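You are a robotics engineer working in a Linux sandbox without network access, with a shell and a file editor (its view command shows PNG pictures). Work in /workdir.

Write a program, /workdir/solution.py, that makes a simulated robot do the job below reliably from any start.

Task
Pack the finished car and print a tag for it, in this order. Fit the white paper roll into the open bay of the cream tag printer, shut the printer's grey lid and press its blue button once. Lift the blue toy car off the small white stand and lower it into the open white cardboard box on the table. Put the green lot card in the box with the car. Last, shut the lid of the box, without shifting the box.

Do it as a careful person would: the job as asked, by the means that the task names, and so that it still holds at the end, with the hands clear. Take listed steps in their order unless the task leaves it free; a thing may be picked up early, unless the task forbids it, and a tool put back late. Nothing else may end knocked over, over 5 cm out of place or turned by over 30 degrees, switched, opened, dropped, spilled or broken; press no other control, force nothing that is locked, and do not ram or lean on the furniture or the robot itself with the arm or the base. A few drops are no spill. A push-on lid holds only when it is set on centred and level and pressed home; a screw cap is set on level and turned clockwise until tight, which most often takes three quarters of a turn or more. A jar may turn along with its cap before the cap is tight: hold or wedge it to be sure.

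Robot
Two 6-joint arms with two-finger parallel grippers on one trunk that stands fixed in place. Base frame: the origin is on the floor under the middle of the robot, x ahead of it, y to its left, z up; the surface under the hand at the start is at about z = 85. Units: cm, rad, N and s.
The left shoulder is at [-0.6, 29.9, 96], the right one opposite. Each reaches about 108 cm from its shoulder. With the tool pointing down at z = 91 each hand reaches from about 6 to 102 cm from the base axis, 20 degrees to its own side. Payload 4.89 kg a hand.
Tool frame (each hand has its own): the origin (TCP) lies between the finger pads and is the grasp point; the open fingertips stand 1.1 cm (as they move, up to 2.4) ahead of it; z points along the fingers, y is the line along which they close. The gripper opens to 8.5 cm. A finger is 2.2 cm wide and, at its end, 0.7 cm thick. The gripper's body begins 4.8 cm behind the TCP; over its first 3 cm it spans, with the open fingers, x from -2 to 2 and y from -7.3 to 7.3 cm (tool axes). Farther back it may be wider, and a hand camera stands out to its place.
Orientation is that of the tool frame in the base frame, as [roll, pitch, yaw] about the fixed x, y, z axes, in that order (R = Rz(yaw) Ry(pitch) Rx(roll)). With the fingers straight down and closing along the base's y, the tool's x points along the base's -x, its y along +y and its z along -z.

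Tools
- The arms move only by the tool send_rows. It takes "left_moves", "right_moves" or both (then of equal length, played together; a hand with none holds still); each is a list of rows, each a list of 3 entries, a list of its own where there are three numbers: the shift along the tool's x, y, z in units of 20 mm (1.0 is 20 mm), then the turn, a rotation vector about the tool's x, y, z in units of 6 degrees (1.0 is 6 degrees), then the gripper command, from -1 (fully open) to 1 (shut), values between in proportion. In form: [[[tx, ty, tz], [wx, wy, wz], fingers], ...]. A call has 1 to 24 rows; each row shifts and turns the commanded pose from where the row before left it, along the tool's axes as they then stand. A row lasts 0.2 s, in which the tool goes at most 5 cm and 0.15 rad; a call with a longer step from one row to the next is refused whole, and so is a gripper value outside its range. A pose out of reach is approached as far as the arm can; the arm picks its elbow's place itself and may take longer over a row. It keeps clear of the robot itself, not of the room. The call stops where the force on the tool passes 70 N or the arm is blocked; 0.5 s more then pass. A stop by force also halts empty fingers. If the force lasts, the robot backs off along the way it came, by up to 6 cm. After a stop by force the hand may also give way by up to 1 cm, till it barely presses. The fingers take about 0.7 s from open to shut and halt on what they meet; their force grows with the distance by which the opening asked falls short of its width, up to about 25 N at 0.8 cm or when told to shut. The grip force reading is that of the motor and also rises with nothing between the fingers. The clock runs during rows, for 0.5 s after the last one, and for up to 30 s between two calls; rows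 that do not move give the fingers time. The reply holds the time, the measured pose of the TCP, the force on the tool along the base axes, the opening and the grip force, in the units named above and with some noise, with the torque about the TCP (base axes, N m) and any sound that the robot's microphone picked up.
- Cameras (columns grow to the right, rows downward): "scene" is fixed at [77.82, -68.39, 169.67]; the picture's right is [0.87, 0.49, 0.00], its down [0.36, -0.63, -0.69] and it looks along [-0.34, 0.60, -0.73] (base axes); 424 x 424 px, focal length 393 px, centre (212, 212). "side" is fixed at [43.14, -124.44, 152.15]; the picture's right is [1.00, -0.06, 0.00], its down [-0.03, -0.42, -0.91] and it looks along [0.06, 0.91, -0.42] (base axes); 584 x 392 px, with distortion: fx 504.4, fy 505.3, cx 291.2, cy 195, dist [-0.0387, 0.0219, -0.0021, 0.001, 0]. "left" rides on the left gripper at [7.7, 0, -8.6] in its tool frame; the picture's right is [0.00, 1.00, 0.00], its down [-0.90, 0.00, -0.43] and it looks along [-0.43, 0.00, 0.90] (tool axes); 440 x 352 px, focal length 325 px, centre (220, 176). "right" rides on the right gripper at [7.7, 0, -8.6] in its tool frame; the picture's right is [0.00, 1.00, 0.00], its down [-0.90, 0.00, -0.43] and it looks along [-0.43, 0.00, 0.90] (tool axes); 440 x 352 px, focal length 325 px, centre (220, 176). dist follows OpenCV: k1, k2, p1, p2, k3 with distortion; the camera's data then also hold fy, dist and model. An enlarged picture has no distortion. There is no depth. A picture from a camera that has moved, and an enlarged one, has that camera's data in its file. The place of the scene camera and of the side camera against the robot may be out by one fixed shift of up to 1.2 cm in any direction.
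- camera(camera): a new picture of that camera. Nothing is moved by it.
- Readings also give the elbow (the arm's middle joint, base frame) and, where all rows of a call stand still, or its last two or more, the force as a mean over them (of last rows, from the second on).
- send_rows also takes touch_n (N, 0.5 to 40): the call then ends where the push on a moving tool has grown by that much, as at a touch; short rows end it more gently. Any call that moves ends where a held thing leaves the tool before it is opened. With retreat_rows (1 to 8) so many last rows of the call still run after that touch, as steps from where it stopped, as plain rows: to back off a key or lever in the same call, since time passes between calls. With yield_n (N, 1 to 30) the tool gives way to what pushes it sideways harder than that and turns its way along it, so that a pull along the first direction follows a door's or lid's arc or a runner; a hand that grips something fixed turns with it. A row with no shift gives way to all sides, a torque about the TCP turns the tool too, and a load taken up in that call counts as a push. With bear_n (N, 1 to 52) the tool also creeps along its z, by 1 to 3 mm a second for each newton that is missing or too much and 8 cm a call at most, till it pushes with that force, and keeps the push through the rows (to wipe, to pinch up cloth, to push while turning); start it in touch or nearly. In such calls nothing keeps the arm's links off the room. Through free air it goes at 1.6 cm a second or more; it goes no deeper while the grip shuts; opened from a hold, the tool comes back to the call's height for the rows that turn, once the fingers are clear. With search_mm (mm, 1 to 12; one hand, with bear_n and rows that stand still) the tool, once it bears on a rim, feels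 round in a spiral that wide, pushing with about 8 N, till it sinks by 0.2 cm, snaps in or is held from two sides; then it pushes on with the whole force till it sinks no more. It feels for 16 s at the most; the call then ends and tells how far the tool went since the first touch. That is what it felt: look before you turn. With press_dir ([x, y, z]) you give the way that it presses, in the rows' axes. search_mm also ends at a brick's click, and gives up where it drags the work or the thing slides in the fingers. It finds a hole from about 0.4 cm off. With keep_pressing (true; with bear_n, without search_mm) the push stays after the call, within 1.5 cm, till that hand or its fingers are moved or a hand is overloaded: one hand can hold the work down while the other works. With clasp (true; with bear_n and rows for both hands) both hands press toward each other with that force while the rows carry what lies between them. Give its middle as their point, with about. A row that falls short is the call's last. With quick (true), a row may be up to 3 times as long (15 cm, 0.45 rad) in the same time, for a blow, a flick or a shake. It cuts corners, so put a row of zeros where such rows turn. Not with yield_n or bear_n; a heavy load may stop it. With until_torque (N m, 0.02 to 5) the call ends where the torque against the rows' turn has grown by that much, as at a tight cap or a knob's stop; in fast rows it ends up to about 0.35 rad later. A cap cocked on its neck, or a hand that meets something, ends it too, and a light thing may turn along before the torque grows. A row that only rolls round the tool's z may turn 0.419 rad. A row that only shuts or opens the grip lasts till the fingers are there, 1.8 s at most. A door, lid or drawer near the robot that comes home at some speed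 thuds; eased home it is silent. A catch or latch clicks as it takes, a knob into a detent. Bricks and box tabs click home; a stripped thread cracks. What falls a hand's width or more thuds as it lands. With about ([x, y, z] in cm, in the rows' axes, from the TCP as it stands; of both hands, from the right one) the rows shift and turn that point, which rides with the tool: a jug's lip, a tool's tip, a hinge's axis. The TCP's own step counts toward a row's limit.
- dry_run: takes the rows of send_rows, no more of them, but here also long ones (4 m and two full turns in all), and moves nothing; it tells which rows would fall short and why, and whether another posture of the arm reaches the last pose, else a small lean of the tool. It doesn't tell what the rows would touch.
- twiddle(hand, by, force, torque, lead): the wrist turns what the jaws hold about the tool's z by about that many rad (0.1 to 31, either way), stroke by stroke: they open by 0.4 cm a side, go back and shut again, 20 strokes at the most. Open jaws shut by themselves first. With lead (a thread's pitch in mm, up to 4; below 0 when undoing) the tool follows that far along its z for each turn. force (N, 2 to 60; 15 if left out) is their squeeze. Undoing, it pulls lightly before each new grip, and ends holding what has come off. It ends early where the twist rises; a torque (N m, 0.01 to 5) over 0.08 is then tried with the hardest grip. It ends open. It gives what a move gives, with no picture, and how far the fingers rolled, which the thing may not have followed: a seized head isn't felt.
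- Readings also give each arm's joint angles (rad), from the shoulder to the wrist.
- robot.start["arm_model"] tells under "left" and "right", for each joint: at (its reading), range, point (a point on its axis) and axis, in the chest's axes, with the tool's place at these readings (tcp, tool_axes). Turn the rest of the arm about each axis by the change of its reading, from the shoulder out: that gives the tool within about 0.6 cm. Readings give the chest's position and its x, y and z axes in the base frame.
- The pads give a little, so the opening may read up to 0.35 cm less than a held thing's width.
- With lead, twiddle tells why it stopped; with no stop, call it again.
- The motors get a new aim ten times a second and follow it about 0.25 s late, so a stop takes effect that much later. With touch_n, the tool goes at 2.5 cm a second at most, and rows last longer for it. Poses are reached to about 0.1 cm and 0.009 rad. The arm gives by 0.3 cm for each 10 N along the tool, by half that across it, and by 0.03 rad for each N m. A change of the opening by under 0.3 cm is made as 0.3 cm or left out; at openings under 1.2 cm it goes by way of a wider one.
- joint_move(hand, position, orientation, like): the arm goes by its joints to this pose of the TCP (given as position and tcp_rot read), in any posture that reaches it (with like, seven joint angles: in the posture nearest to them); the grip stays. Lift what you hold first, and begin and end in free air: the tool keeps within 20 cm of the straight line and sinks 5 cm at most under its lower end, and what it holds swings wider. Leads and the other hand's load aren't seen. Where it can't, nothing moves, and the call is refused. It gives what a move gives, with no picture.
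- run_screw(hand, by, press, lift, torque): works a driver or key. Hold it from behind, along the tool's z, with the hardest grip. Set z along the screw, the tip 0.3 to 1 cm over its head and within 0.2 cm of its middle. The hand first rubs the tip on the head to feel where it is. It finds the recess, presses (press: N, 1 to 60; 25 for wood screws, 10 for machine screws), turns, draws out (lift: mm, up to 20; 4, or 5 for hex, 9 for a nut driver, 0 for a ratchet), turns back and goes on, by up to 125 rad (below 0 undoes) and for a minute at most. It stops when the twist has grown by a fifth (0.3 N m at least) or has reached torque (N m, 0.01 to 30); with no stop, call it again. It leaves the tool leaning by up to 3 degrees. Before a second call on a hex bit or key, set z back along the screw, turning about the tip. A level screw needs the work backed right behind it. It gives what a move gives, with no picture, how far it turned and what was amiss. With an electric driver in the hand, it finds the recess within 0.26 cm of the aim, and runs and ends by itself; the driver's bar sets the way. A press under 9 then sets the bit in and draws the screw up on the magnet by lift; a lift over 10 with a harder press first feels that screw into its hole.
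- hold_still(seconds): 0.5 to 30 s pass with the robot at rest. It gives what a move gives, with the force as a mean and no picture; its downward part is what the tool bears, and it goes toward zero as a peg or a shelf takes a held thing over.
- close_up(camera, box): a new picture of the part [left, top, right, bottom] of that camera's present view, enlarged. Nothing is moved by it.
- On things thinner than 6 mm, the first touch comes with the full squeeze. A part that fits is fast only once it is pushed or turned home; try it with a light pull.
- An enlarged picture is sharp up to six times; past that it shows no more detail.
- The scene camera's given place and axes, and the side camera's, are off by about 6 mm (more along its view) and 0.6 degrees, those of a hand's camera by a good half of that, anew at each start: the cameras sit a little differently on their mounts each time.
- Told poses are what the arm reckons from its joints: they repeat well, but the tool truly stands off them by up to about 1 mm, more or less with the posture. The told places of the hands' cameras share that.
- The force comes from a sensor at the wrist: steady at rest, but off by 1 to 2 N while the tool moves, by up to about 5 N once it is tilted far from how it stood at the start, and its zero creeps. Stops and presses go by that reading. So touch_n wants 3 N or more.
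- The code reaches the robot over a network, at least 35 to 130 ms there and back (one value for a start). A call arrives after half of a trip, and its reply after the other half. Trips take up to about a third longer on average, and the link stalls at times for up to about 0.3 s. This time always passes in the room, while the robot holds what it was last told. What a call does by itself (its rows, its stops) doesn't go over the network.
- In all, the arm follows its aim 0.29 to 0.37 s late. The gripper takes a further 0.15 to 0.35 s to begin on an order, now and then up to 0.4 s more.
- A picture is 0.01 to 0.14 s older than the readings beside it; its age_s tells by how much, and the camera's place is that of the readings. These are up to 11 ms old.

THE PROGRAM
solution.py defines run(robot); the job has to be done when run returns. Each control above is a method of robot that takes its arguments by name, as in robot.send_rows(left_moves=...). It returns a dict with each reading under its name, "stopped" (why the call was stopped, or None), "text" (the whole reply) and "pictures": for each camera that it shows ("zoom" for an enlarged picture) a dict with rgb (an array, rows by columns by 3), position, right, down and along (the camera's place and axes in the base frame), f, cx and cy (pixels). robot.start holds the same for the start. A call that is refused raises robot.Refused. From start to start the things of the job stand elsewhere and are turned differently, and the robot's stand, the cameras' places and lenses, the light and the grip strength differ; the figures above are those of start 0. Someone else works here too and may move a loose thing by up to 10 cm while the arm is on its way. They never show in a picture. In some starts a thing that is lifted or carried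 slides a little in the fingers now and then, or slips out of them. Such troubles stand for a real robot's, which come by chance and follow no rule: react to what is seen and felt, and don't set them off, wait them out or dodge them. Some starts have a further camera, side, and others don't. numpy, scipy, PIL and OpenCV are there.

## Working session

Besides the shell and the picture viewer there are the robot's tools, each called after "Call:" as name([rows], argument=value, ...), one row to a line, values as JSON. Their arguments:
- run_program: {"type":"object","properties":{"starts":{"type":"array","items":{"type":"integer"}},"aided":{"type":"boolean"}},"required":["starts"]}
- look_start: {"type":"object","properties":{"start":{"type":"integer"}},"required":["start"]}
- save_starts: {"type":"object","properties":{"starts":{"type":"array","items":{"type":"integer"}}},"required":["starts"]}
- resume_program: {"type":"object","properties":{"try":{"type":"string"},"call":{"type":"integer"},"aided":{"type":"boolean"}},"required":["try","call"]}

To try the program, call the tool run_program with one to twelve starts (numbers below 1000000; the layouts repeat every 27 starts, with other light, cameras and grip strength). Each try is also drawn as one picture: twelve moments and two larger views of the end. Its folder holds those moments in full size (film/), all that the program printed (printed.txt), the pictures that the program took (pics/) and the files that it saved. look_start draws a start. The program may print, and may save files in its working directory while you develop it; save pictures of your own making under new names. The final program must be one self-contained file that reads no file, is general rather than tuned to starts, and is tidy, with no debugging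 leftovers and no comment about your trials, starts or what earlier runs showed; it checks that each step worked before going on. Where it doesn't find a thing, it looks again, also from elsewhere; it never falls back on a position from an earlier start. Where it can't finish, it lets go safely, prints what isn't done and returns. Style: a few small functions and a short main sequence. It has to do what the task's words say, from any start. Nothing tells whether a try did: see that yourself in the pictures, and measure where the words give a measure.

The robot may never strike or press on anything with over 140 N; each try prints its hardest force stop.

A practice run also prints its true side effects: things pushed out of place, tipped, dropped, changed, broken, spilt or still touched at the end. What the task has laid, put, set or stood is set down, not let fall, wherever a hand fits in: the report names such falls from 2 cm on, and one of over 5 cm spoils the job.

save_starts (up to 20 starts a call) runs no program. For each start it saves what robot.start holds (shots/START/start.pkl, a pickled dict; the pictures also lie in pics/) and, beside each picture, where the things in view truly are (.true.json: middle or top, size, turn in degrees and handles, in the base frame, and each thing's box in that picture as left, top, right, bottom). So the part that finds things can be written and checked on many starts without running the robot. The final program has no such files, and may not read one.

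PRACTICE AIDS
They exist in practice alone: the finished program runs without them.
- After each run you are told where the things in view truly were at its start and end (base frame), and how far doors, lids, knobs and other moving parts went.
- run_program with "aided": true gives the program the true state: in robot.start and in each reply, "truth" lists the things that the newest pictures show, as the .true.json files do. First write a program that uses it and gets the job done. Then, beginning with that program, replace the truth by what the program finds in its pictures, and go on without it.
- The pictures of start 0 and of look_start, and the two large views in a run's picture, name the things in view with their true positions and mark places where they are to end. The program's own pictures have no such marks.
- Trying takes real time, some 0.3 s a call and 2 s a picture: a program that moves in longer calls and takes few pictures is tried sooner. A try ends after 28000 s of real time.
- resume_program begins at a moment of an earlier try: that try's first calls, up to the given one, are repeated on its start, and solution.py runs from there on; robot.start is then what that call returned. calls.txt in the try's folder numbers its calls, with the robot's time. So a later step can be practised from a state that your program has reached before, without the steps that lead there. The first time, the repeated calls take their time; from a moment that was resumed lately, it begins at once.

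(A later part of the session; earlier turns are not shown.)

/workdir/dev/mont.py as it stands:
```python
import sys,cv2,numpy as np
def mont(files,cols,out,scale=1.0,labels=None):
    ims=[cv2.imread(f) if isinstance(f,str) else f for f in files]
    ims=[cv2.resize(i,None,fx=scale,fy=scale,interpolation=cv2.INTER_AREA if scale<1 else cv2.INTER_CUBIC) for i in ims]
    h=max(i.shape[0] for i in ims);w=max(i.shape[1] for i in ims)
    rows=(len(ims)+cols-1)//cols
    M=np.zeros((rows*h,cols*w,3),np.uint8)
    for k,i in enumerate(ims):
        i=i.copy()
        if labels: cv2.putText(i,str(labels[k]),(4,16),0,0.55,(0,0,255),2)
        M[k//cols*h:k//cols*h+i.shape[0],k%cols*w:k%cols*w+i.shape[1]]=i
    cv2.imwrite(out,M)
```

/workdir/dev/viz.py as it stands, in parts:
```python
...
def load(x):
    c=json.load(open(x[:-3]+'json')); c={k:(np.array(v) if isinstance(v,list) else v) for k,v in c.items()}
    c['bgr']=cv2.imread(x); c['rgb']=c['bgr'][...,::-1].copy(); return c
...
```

View /workdir/view/m1.png

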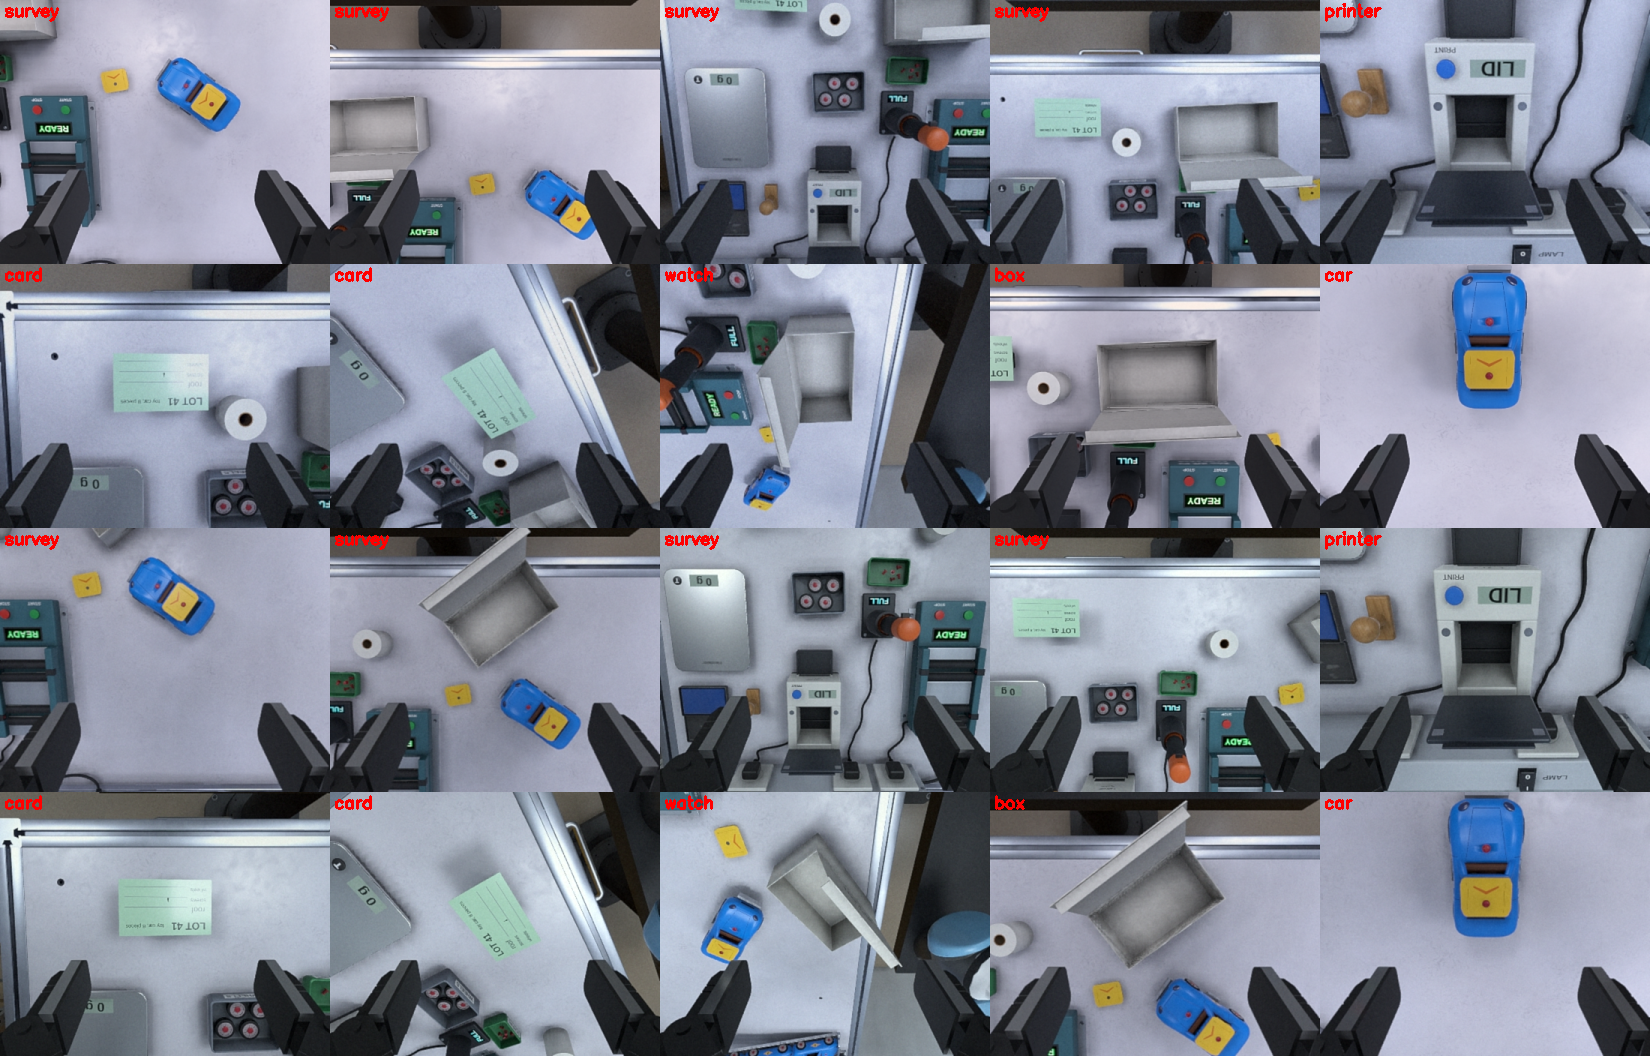

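```bash
cd /workdir; mkdir -p src; cat > src/a_geom.py <<'E'
import cv2
import numpy as np
from scipy.spatial.transform import Rotation

# Poses are 4x4 matrices in the base frame; lengths are in cm and angles in degrees.


def shift(x=0.0, y=0.0, z=0.0):
    pose = np.eye(4)
    pose[:3, 3] = x, y, z
    return pose


def turn(axis, degrees):
    pose = np.eye(4)
    pose[:3, :3] = Rotation.from_euler(axis, degrees, degrees=True).as_matrix()
    return pose


def apply(pose, points):
    return np.asarray(points) @ pose[:3, :3].T + pose[:3, 3]


def heading(pose):
    return np.degrees(np.arctan2(pose[1, 0], pose[0, 0]))


inv = np.linalg.inv
DOWN = turn("y", 180)
MOUNT = shift(7.7, 0, -8.6) @ turn("y", -25.5) @ turn("z", 90)
TABLE = 85.0
E
cat > src/b_vision.py <<'E'


def line(*corners, step=0.7):
    """Points along a polyline, each with its direction."""
    pieces = []
    for a, b in zip(np.array(corners[:-1], float), np.array(corners[1:], float)):
        count = max(2, round(np.linalg.norm(b - a) / step))
        pieces += [(a + (b - a) * (k + 0.5) / count, b - a) for k in range(count)]
    return np.array(pieces)


def rectangle(x0, x1, y0, y1, z, step=0.7):
    return line((x0, y0, z), (x1, y0, z), (x1, y1, z), (x0, y1, z), (x0, y0, z), step=step)


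def circle(x, y, z, radius, count=24):
    angles = np.arange(count) * 2 * np.pi / count
    return np.array([((x + radius * c, y + radius * s, z), (-s, c, 0)) for c, s in zip(np.cos(angles), np.sin(angles))])


def placed(pose, outline):
    return np.stack([apply(pose, outline[:, 0]), outline[:, 1] @ pose[:3, :3].T], 1)


class View:
    """A picture with its camera's pose, its white-balanced colours and its edges."""

    def __init__(self, picture, pose):
        self.pose, self.f = pose, picture["f"]
        self.centre = np.array([picture["cx"], picture["cy"]]) - 0.5
        rgb = cv2.GaussianBlur(picture["rgb"].astype(np.float32), (0, 0), 0.9)
        level = rgb.min(2)
        white = np.median(rgb[level >= np.percentile(level, 75)], 0)
        self.rgb = rgb / white
        self.fields = {0: self.trace_edges()}

    def trace_edges(self):
        """Thin edges, each as a vector at twice the angle of its direction."""
        soft = np.sqrt(self.rgb)
        dx, dy = cv2.Sobel(soft, -1, 1, 0) / 8, cv2.Sobel(soft, -1, 0, 1) / 8
        field = np.dstack([(dy * dy - dx * dx).sum(2), -2 * (dx * dy).sum(2)])
        power = np.linalg.norm(field, axis=2) + 1e-12
        strength = np.sqrt(power)
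        across = 0.5 * np.arctan2(-field[..., 1], -field[..., 0])
        v, u = np.indices(strength.shape, np.float32)
        sides = [cv2.remap(strength, u + s * np.cos(across), v + s * np.sin(across), cv2.INTER_LINEAR) for s in (1, -1)]
        grain = np.percentile(strength, 30)
        weight = np.clip((strength - 2 * grain - 0.002) / 0.012, 0, 1) * (strength >= np.maximum(*sides))
        return field * (weight / power)[..., None].astype(np.float32)

    def edges(self, blur):
        if blur not in self.fields:
            self.fields[blur] = cv2.GaussianBlur(self.fields[0], (0, 0), blur) * (2.5 * blur)
        return self.fields[blur]

    def pixels(self, points):
        local = apply(inv(self.pose), points)
        return local[..., :2] / np.maximum(local[..., 2:], 1e-3) * self.f + self.centre

    def at_height(self, pixel, z):
        ray = self.pose[:3, :3] @ np.append((np.asarray(pixel) - self.centre) / self.f, 1)
        return self.pose[:3, 3] + ray * (z - self.pose[2, 3]) / ray[2]

    def agreement(self, outline, poses, slack):
        """For each pose and outline point: 1 on a like edge, about 0 elsewhere, nan outside the picture."""
        local = (inv(self.pose) @ poses).astype(np.float32)
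        points = local[:, :3, :3] @ outline[:, 0].T.astype(np.float32) + local[:, :3, 3:]
        along = local[:, :3, :3] @ outline[:, 1].T.astype(np.float32)
        depth = np.maximum(points[:, 2], 1e-3)
        x, y = points[:, 0] / depth, points[:, 1] / depth
        dx, dy = along[:, 0] - x * along[:, 2], along[:, 1] - y * along[:, 2]
        blur = 2 ** int(np.clip(np.round(np.log2(slack * self.f / np.median(depth) + 1e-6)), 0, 4))
        u, v = x * np.float32(self.f) + np.float32(self.centre[0]), y * np.float32(self.f) + np.float32(self.centre[1])
        edge = cv2.remap(self.edges(blur), u, v, cv2.INTER_LINEAR, borderValue=(np.nan, np.nan))
        return np.clip((edge[..., 0] * (dx * dx - dy * dy) + edge[..., 1] * 2 * dx * dy) / (dx * dx + dy * dy + 1e-9), -0.2, 1)


def support(outline, poses, views, slack=0.0):
    """How much of the outline lies on edges, from 0 to 1, for each pose."""
    scores = []
    for start in range(0, len(poses), 4000):
        hits = np.hstack([view.agreement(outline, poses[start:start + 4000], slack) for view in views])
        seen = np.maximum(np.isfinite(hits).sum(1), 0.7 * len(outline) * len(views) ** 0.5)
        scores.append(np.nansum(hits, 1) / seen)
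    return np.concatenate(scores)


def nudged(pose, steps):
    """The pose after each step of x, y, z and three turns in its own axes."""
    moves = np.tile(np.eye(4), (len(steps), 1, 1))
    moves[:, :3, :3] = Rotation.from_rotvec(steps[:, 3:], degrees=True).as_matrix()
    moves[:, :3, 3] = steps[:, :3]
    return pose @ moves


def fit(outline, pose, spread, views):
    """Slides an outline onto the pictures' edges; gives its pose and its support."""
    random = np.random.default_rng(0)
    lever = np.radians(np.linalg.norm(outline[:, 0] - outline[:, 0].mean(0), axis=1).mean())
    mean, spread = np.zeros(6), np.array(spread, float)
    cover = np.diag(spread ** 2)
    slack = 0.5 * max(spread[:3].max(), spread[3:].max() * lever)
    for _ in range(16):
        steps = random.multivariate_normal(mean, cover, 250, method="eigh")
        best = steps[np.argsort(-support(outline, nudged(pose, steps), views, slack))[:30]]
        cover = 0.35 * cover + 0.65 * (best - mean).T @ (best - mean) / len(best)
        mean, slack = best.mean(0), slack * 0.72
    pose = nudged(pose, mean[None])
    return pose[0], support(outline, pose, views)[0]
E
cat > dev/vload.py <<'E'
import pickle,glob,sys,os
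for f in sorted(glob.glob('/workdir/src/[a-c]_*.py')): exec(open(f).read())
sys.path.insert(0,'/workdir/dev')
from mont import mont
np.set_printoptions(precision=2,suppress=True,linewidth=170)
def told(p):
    T=np.eye(4); T[:3,:3]=Rotation.from_matrix(np.array([p['right'],p['down'],p['along']]).T).as_matrix(); T[:3,3]=p['position']; return T
def draw(v,items,s=2,gamma=0.8,crop=None):
    im=cv2.resize((np.clip(v.rgb*0.85,0,1)**gamma*255).astype(np.uint8)[...,::-1],None,fx=s,fy=s,interpolation=cv2.INTER_CUBIC)
    allp=[]
    for (o,T),col in zip(items,[(0,0,255),(0,160,0),(255,0,255),(255,0,0)]*3):
        for u in v.pixels(apply(T,o[:,0])):
            if abs(u).max()<5000: cv2.circle(im,tuple(int(x) for x in np.round((u+0.5)*s-0.5)),1,col,-1); allp.append((u+.5)*s)
    if crop:
        c=np.mean(allp,0).astype(int); x=int(np.clip(c[0]-crop//2,0,im.shape[1]-crop)); y=int(np.clip(c[1]-crop//2,0,im.shape[0]-crop)); im=im[y:y+crop,x:x+crop]
    return im
RECS=sorted(glob.glob('/workdir/runs/010_start*/rec.pkl'),key=lambda f:int(f.split('start')[1].split('/')[0]))
E
cat > dev/t1.py <<'E'
from vload import *
def pads(g):
    yi,yo,ym,zt,zb,zc,xn,xf=g
    return np.concatenate([placed(np.diag([1,s,1,1.]),np.concatenate([
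        line((-xf,yi,-1.6),(-xf,yi,0.5),step=.2), line((-.6,yi,zt),(.6,yi,zt),step=.12),
        line((xn,yo,zb),(xn,yo,0.5),step=.2), line((xn,ym,zb),(xn,ym,0.5),step=.3),
        line((xn,ym,zb),(xn,yo,zb),step=.07), line((1.0,yi+.05,zc),(1.0,yo-.05,zc),step=.06)])) for s in(1,-1)])
g=np.array([4.25,4.9,4.42,1.1,-2.65,0.95,1.1,1.1])
sets=[]
for f in RECS:
    d=pickle.load(open(f,'rb'))
    for h in('left','right'): sets.append([View(l['pic'],np.eye(4)) for l in d['log'] if l['hand']==h][:3])
import time
for it in range(3):
    t=time.time()
    o=placed(inv(MOUNT),pads(g)); R=[fit(o,np.eye(4),[.25,.25,.25,0,0,0.3],vs) for vs in sets]
    E=np.array([r[0][:3,3] for r in R]); print('mean',E.mean(0),'std',E.std(0),'q',np.array([r[1] for r in R]),time.time()-t)
    for k in range(1,8):
        c=np.arange(-.12,.121,.02); sc=[]
        for dlt in c:
            g2=g.copy(); g2[k]+=dlt; o=placed(inv(MOUNT),pads(g2))
            sc.append(np.mean([support(o,r[0][None],vs)[0] for r,vs in zip(R,sets)]))
        g[k]+=c[np.argmax(sc)]
    print(g)
print(E.T); print(np.array([heading(r[0]) for r in R]))
o=placed(inv(MOUNT),pads(g))
mont([draw(sets[i][1],[(o,R[i][0])],3,0.55)[650:] for i in (0,3)]+[cv2.resize((np.linalg.norm(sets[3][2].fields[0],axis=2)*255).astype(np.uint8),None,fx=1.15,fy=1.15)[...,None].repeat(3,2)],1,'view/m1.png')
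E
cd dev; python3 t1.py; mv view/* ../view 2>/dev/null; cd ..; PYTHONPATH=dev python3 dev/t1.py >/dev/null
```

```text
mean [ 0.01 -0.02 -0.1 ] std [0.21 0.17 0.45] q [0.73 0.75 0.76 0.73 0.69 0.71 0.76 0.69 0.74 0.76 0.67 0.71 0.82 0.73 0.7  0.76 0.77 0.76 0.67 0.65 0.73 0.7  0.71 0.75] 2.0794432163238525
[ 4.25  4.92  4.4   1.08 -2.63  0.89  1.1   1.06]
mean [ 0.01 -0.01 -0.1 ] std [0.21 0.17 0.45] q [0.83 0.79 0.85 0.81 0.79 0.79 0.8  0.81 0.83 0.85 0.83 0.81 0.83 0.8  0.83 0.84 0.83 0.8  0.78 0.8  0.83 0.79 0.79 0.84] 1.3983008861541748
[ 4.25  4.92  4.4   1.08 -2.63  0.89  1.1   1.06]
mean [ 0.01 -0.01 -0.1 ] std [0.21 0.17 0.45] q [0.83 0.79 0.85 0.81 0.79 0.79 0.8  0.81 0.83 0.85 0.83 0.81 0.83 0.8  0.83 0.84 0.83 0.8  0.78 0.8  0.83 0.79 0.79 0.84] 1.3710927963256836
[ 4.25  4.92  4.4   1.08 -2.63  0.89  1.1   1.06]
[[-0.08  0.08 -0.13 -0.08 -0.06 -0.09  0.37 -0.28  0.11  0.2   0.03 -0.55  0.09 -0.09  0.21  0.39 -0.04  0.3  -0.05 -0.16  0.02  0.   -0.23  0.21]
 [ 0.1   0.07  0.28 -0.08 -0.16  0.03 -0.12  0.17 -0.    0.16  0.04  0.03 -0.22 -0.2  -0.05 -0.2  -0.09  0.06 -0.17 -0.25 -0.13  0.19  0.38 -0.18]
 [ 0.32 -0.7   0.01  0.43  0.78 -0.29  0.21 -0.36 -1.27  0.16 -0.52  0.2  -0.12 -0.05 -0.63  0.41 -0.09 -0.16  0.27 -0.59  0.27 -0.08 -0.58 -0.  ]]
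[ 0.22 -0.13  0.    0.02  0.34 -0.03  0.1  -0.27  0.38  0.   -0.02 -0.01  0.15  0.31  0.01 -0.15  0.    0.3  -0.21 -0.17 -0.08 -0.03  0.19 -0.  ]Traceback (most recent call last):
  File "/workdir/dev/t1.py", line 1, in <module>
    from vload import *
  File "/workdir/dev/vload.py", line 2, in <module>
    for f in sorted(glob.glob('/workdir/src/[a-c]_*.py')): exec(open(f).read())
                                                           ~~~~^^^^^^^^^^^^^^^^
  File "<string>", line 1, in <module>
ModuleNotFoundError: No module named 'cv2'
```

View /workdir/view/m1.png

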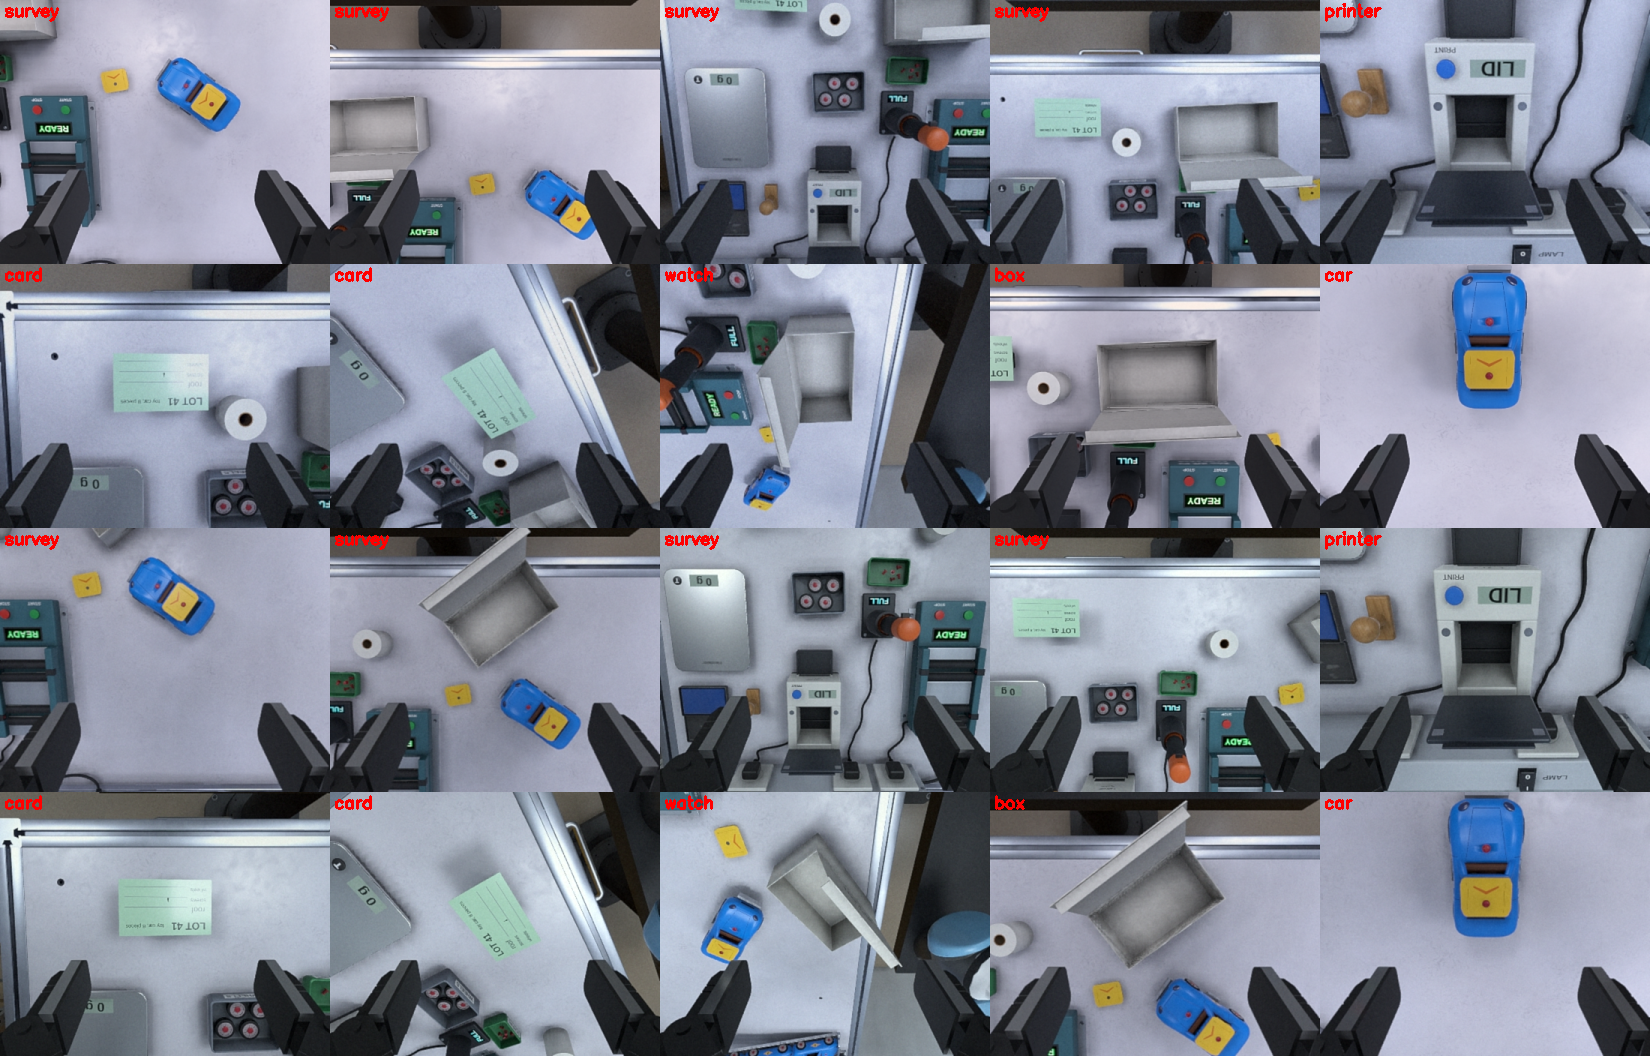

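```bash
cd /workdir && ls -la . dev src view runs | head -120
```

```text
.:
total 48
drwxr-xr-x 10 agent agent 4096 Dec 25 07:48 .
drwxr-xr-x 22 root  root  4096 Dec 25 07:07 ..
drwxr-xr-x  2 agent agent 4096 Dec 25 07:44 data
drwxr-xr-x  3 agent agent 4096 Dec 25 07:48 dev
drwxr-xr-x  2 agent agent 4096 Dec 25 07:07 pics
drwxr-xr-x 21 agent agent 4096 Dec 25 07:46 runs
drwxr-xr-x 42 agent agent 4096 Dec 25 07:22 shots
-rw-r--r--  1 agent agent 1600 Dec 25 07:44 solution.py
drwxr-xr-x  2 agent agent 4096 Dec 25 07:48 src
drwxr-xr-x  3 agent agent 4096 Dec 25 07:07 start0
drwxr-xr-x  2 agent agent 4096 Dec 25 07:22 view

dev:
total 40
drwxr-xr-x  3 agent agent 4096 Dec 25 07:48 .
drwxr-xr-x 10 agent agent 4096 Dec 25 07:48 ..
drwxr-xr-x  2 agent agent 4096 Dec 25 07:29 __pycache__
-rw-r--r--  1 agent agent 2581 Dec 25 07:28 base.py
-rw-r--r--  1 agent agent  626 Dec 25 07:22 mont.py
-rw-r--r--  1 agent agent  439 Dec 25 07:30 pics.py
-rw-r--r--  1 agent agent  540 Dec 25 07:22 summ.py
-rw-r--r--  1 agent agent 1483 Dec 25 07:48 t1.py
-rw-r--r--  1 agent agent 1215 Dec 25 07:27 viz.py
-rw-r--r--  1 agent agent 1105 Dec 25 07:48 vload.py

runs:
total 84
drwxr-xr-x 21 agent agent 4096 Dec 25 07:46 .
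drwxr-xr-x 10 agent agent 4096 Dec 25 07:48 ..
drwxr-xr-x  4 agent agent 4096 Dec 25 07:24 003_start0
drwxr-xr-x  4 agent agent 4096 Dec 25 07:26 004_start0
drwxr-xr-x  4 agent agent 4096 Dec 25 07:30 005_start0
drwxr-xr-x  4 agent agent 4096 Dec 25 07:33 006_start0
drwxr-xr-x  4 agent agent 4096 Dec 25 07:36 007_start0
drwxr-xr-x  4 agent agent 4096 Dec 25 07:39 008_start0
drwxr-xr-x  4 agent agent 4096 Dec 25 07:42 009_start0
drwxr-xr-x  4 agent agent 4096 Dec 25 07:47 010_start1
drwxr-xr-x  4 agent agent 4096 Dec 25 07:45 010_start10
drwxr-xr-x  4 agent agent 4096 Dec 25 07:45 010_start13
drwxr-xr-x  4 agent agent 4096 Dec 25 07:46 010_start19
drwxr-xr-x  4 agent agent 4096 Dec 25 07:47 010_start2
drwxr-xr-x  4 agent agent 4096 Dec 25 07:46 010_start20
drwxr-xr-x  4 agent agent 4096 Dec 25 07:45 010_start24
drwxr-xr-x  4 agent agent 4096 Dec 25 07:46 010_start25
drwxr-xr-x  4 agent agent 4096 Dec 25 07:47 010_start4
drwxr-xr-x  4 agent agent 4096 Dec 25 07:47 010_start5
drwxr-xr-x  4 agent agent 4096 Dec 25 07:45 010_start6
drwxr-xr-x  4 agent agent 4096 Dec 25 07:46 010_start9

src:
total 20
drwxr-xr-x  2 agent agent 4096 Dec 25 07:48 .
drwxr-xr-x 10 agent agent 4096 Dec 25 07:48 ..
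-rw-r--r--  1 agent agent  689 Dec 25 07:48 a_geom.py
-rw-r--r--  1 agent agent 5331 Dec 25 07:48 b_vision.py

view:
total 7076
drwxr-xr-x  2 agent agent    4096 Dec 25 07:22 .
drwxr-xr-x 10 agent agent    4096 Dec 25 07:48 ..
-rw-r--r--  1 agent agent 2636110 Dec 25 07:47 m1.png
-rw-r--r--  1 agent agent 4597796 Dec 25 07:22 m2.png
```

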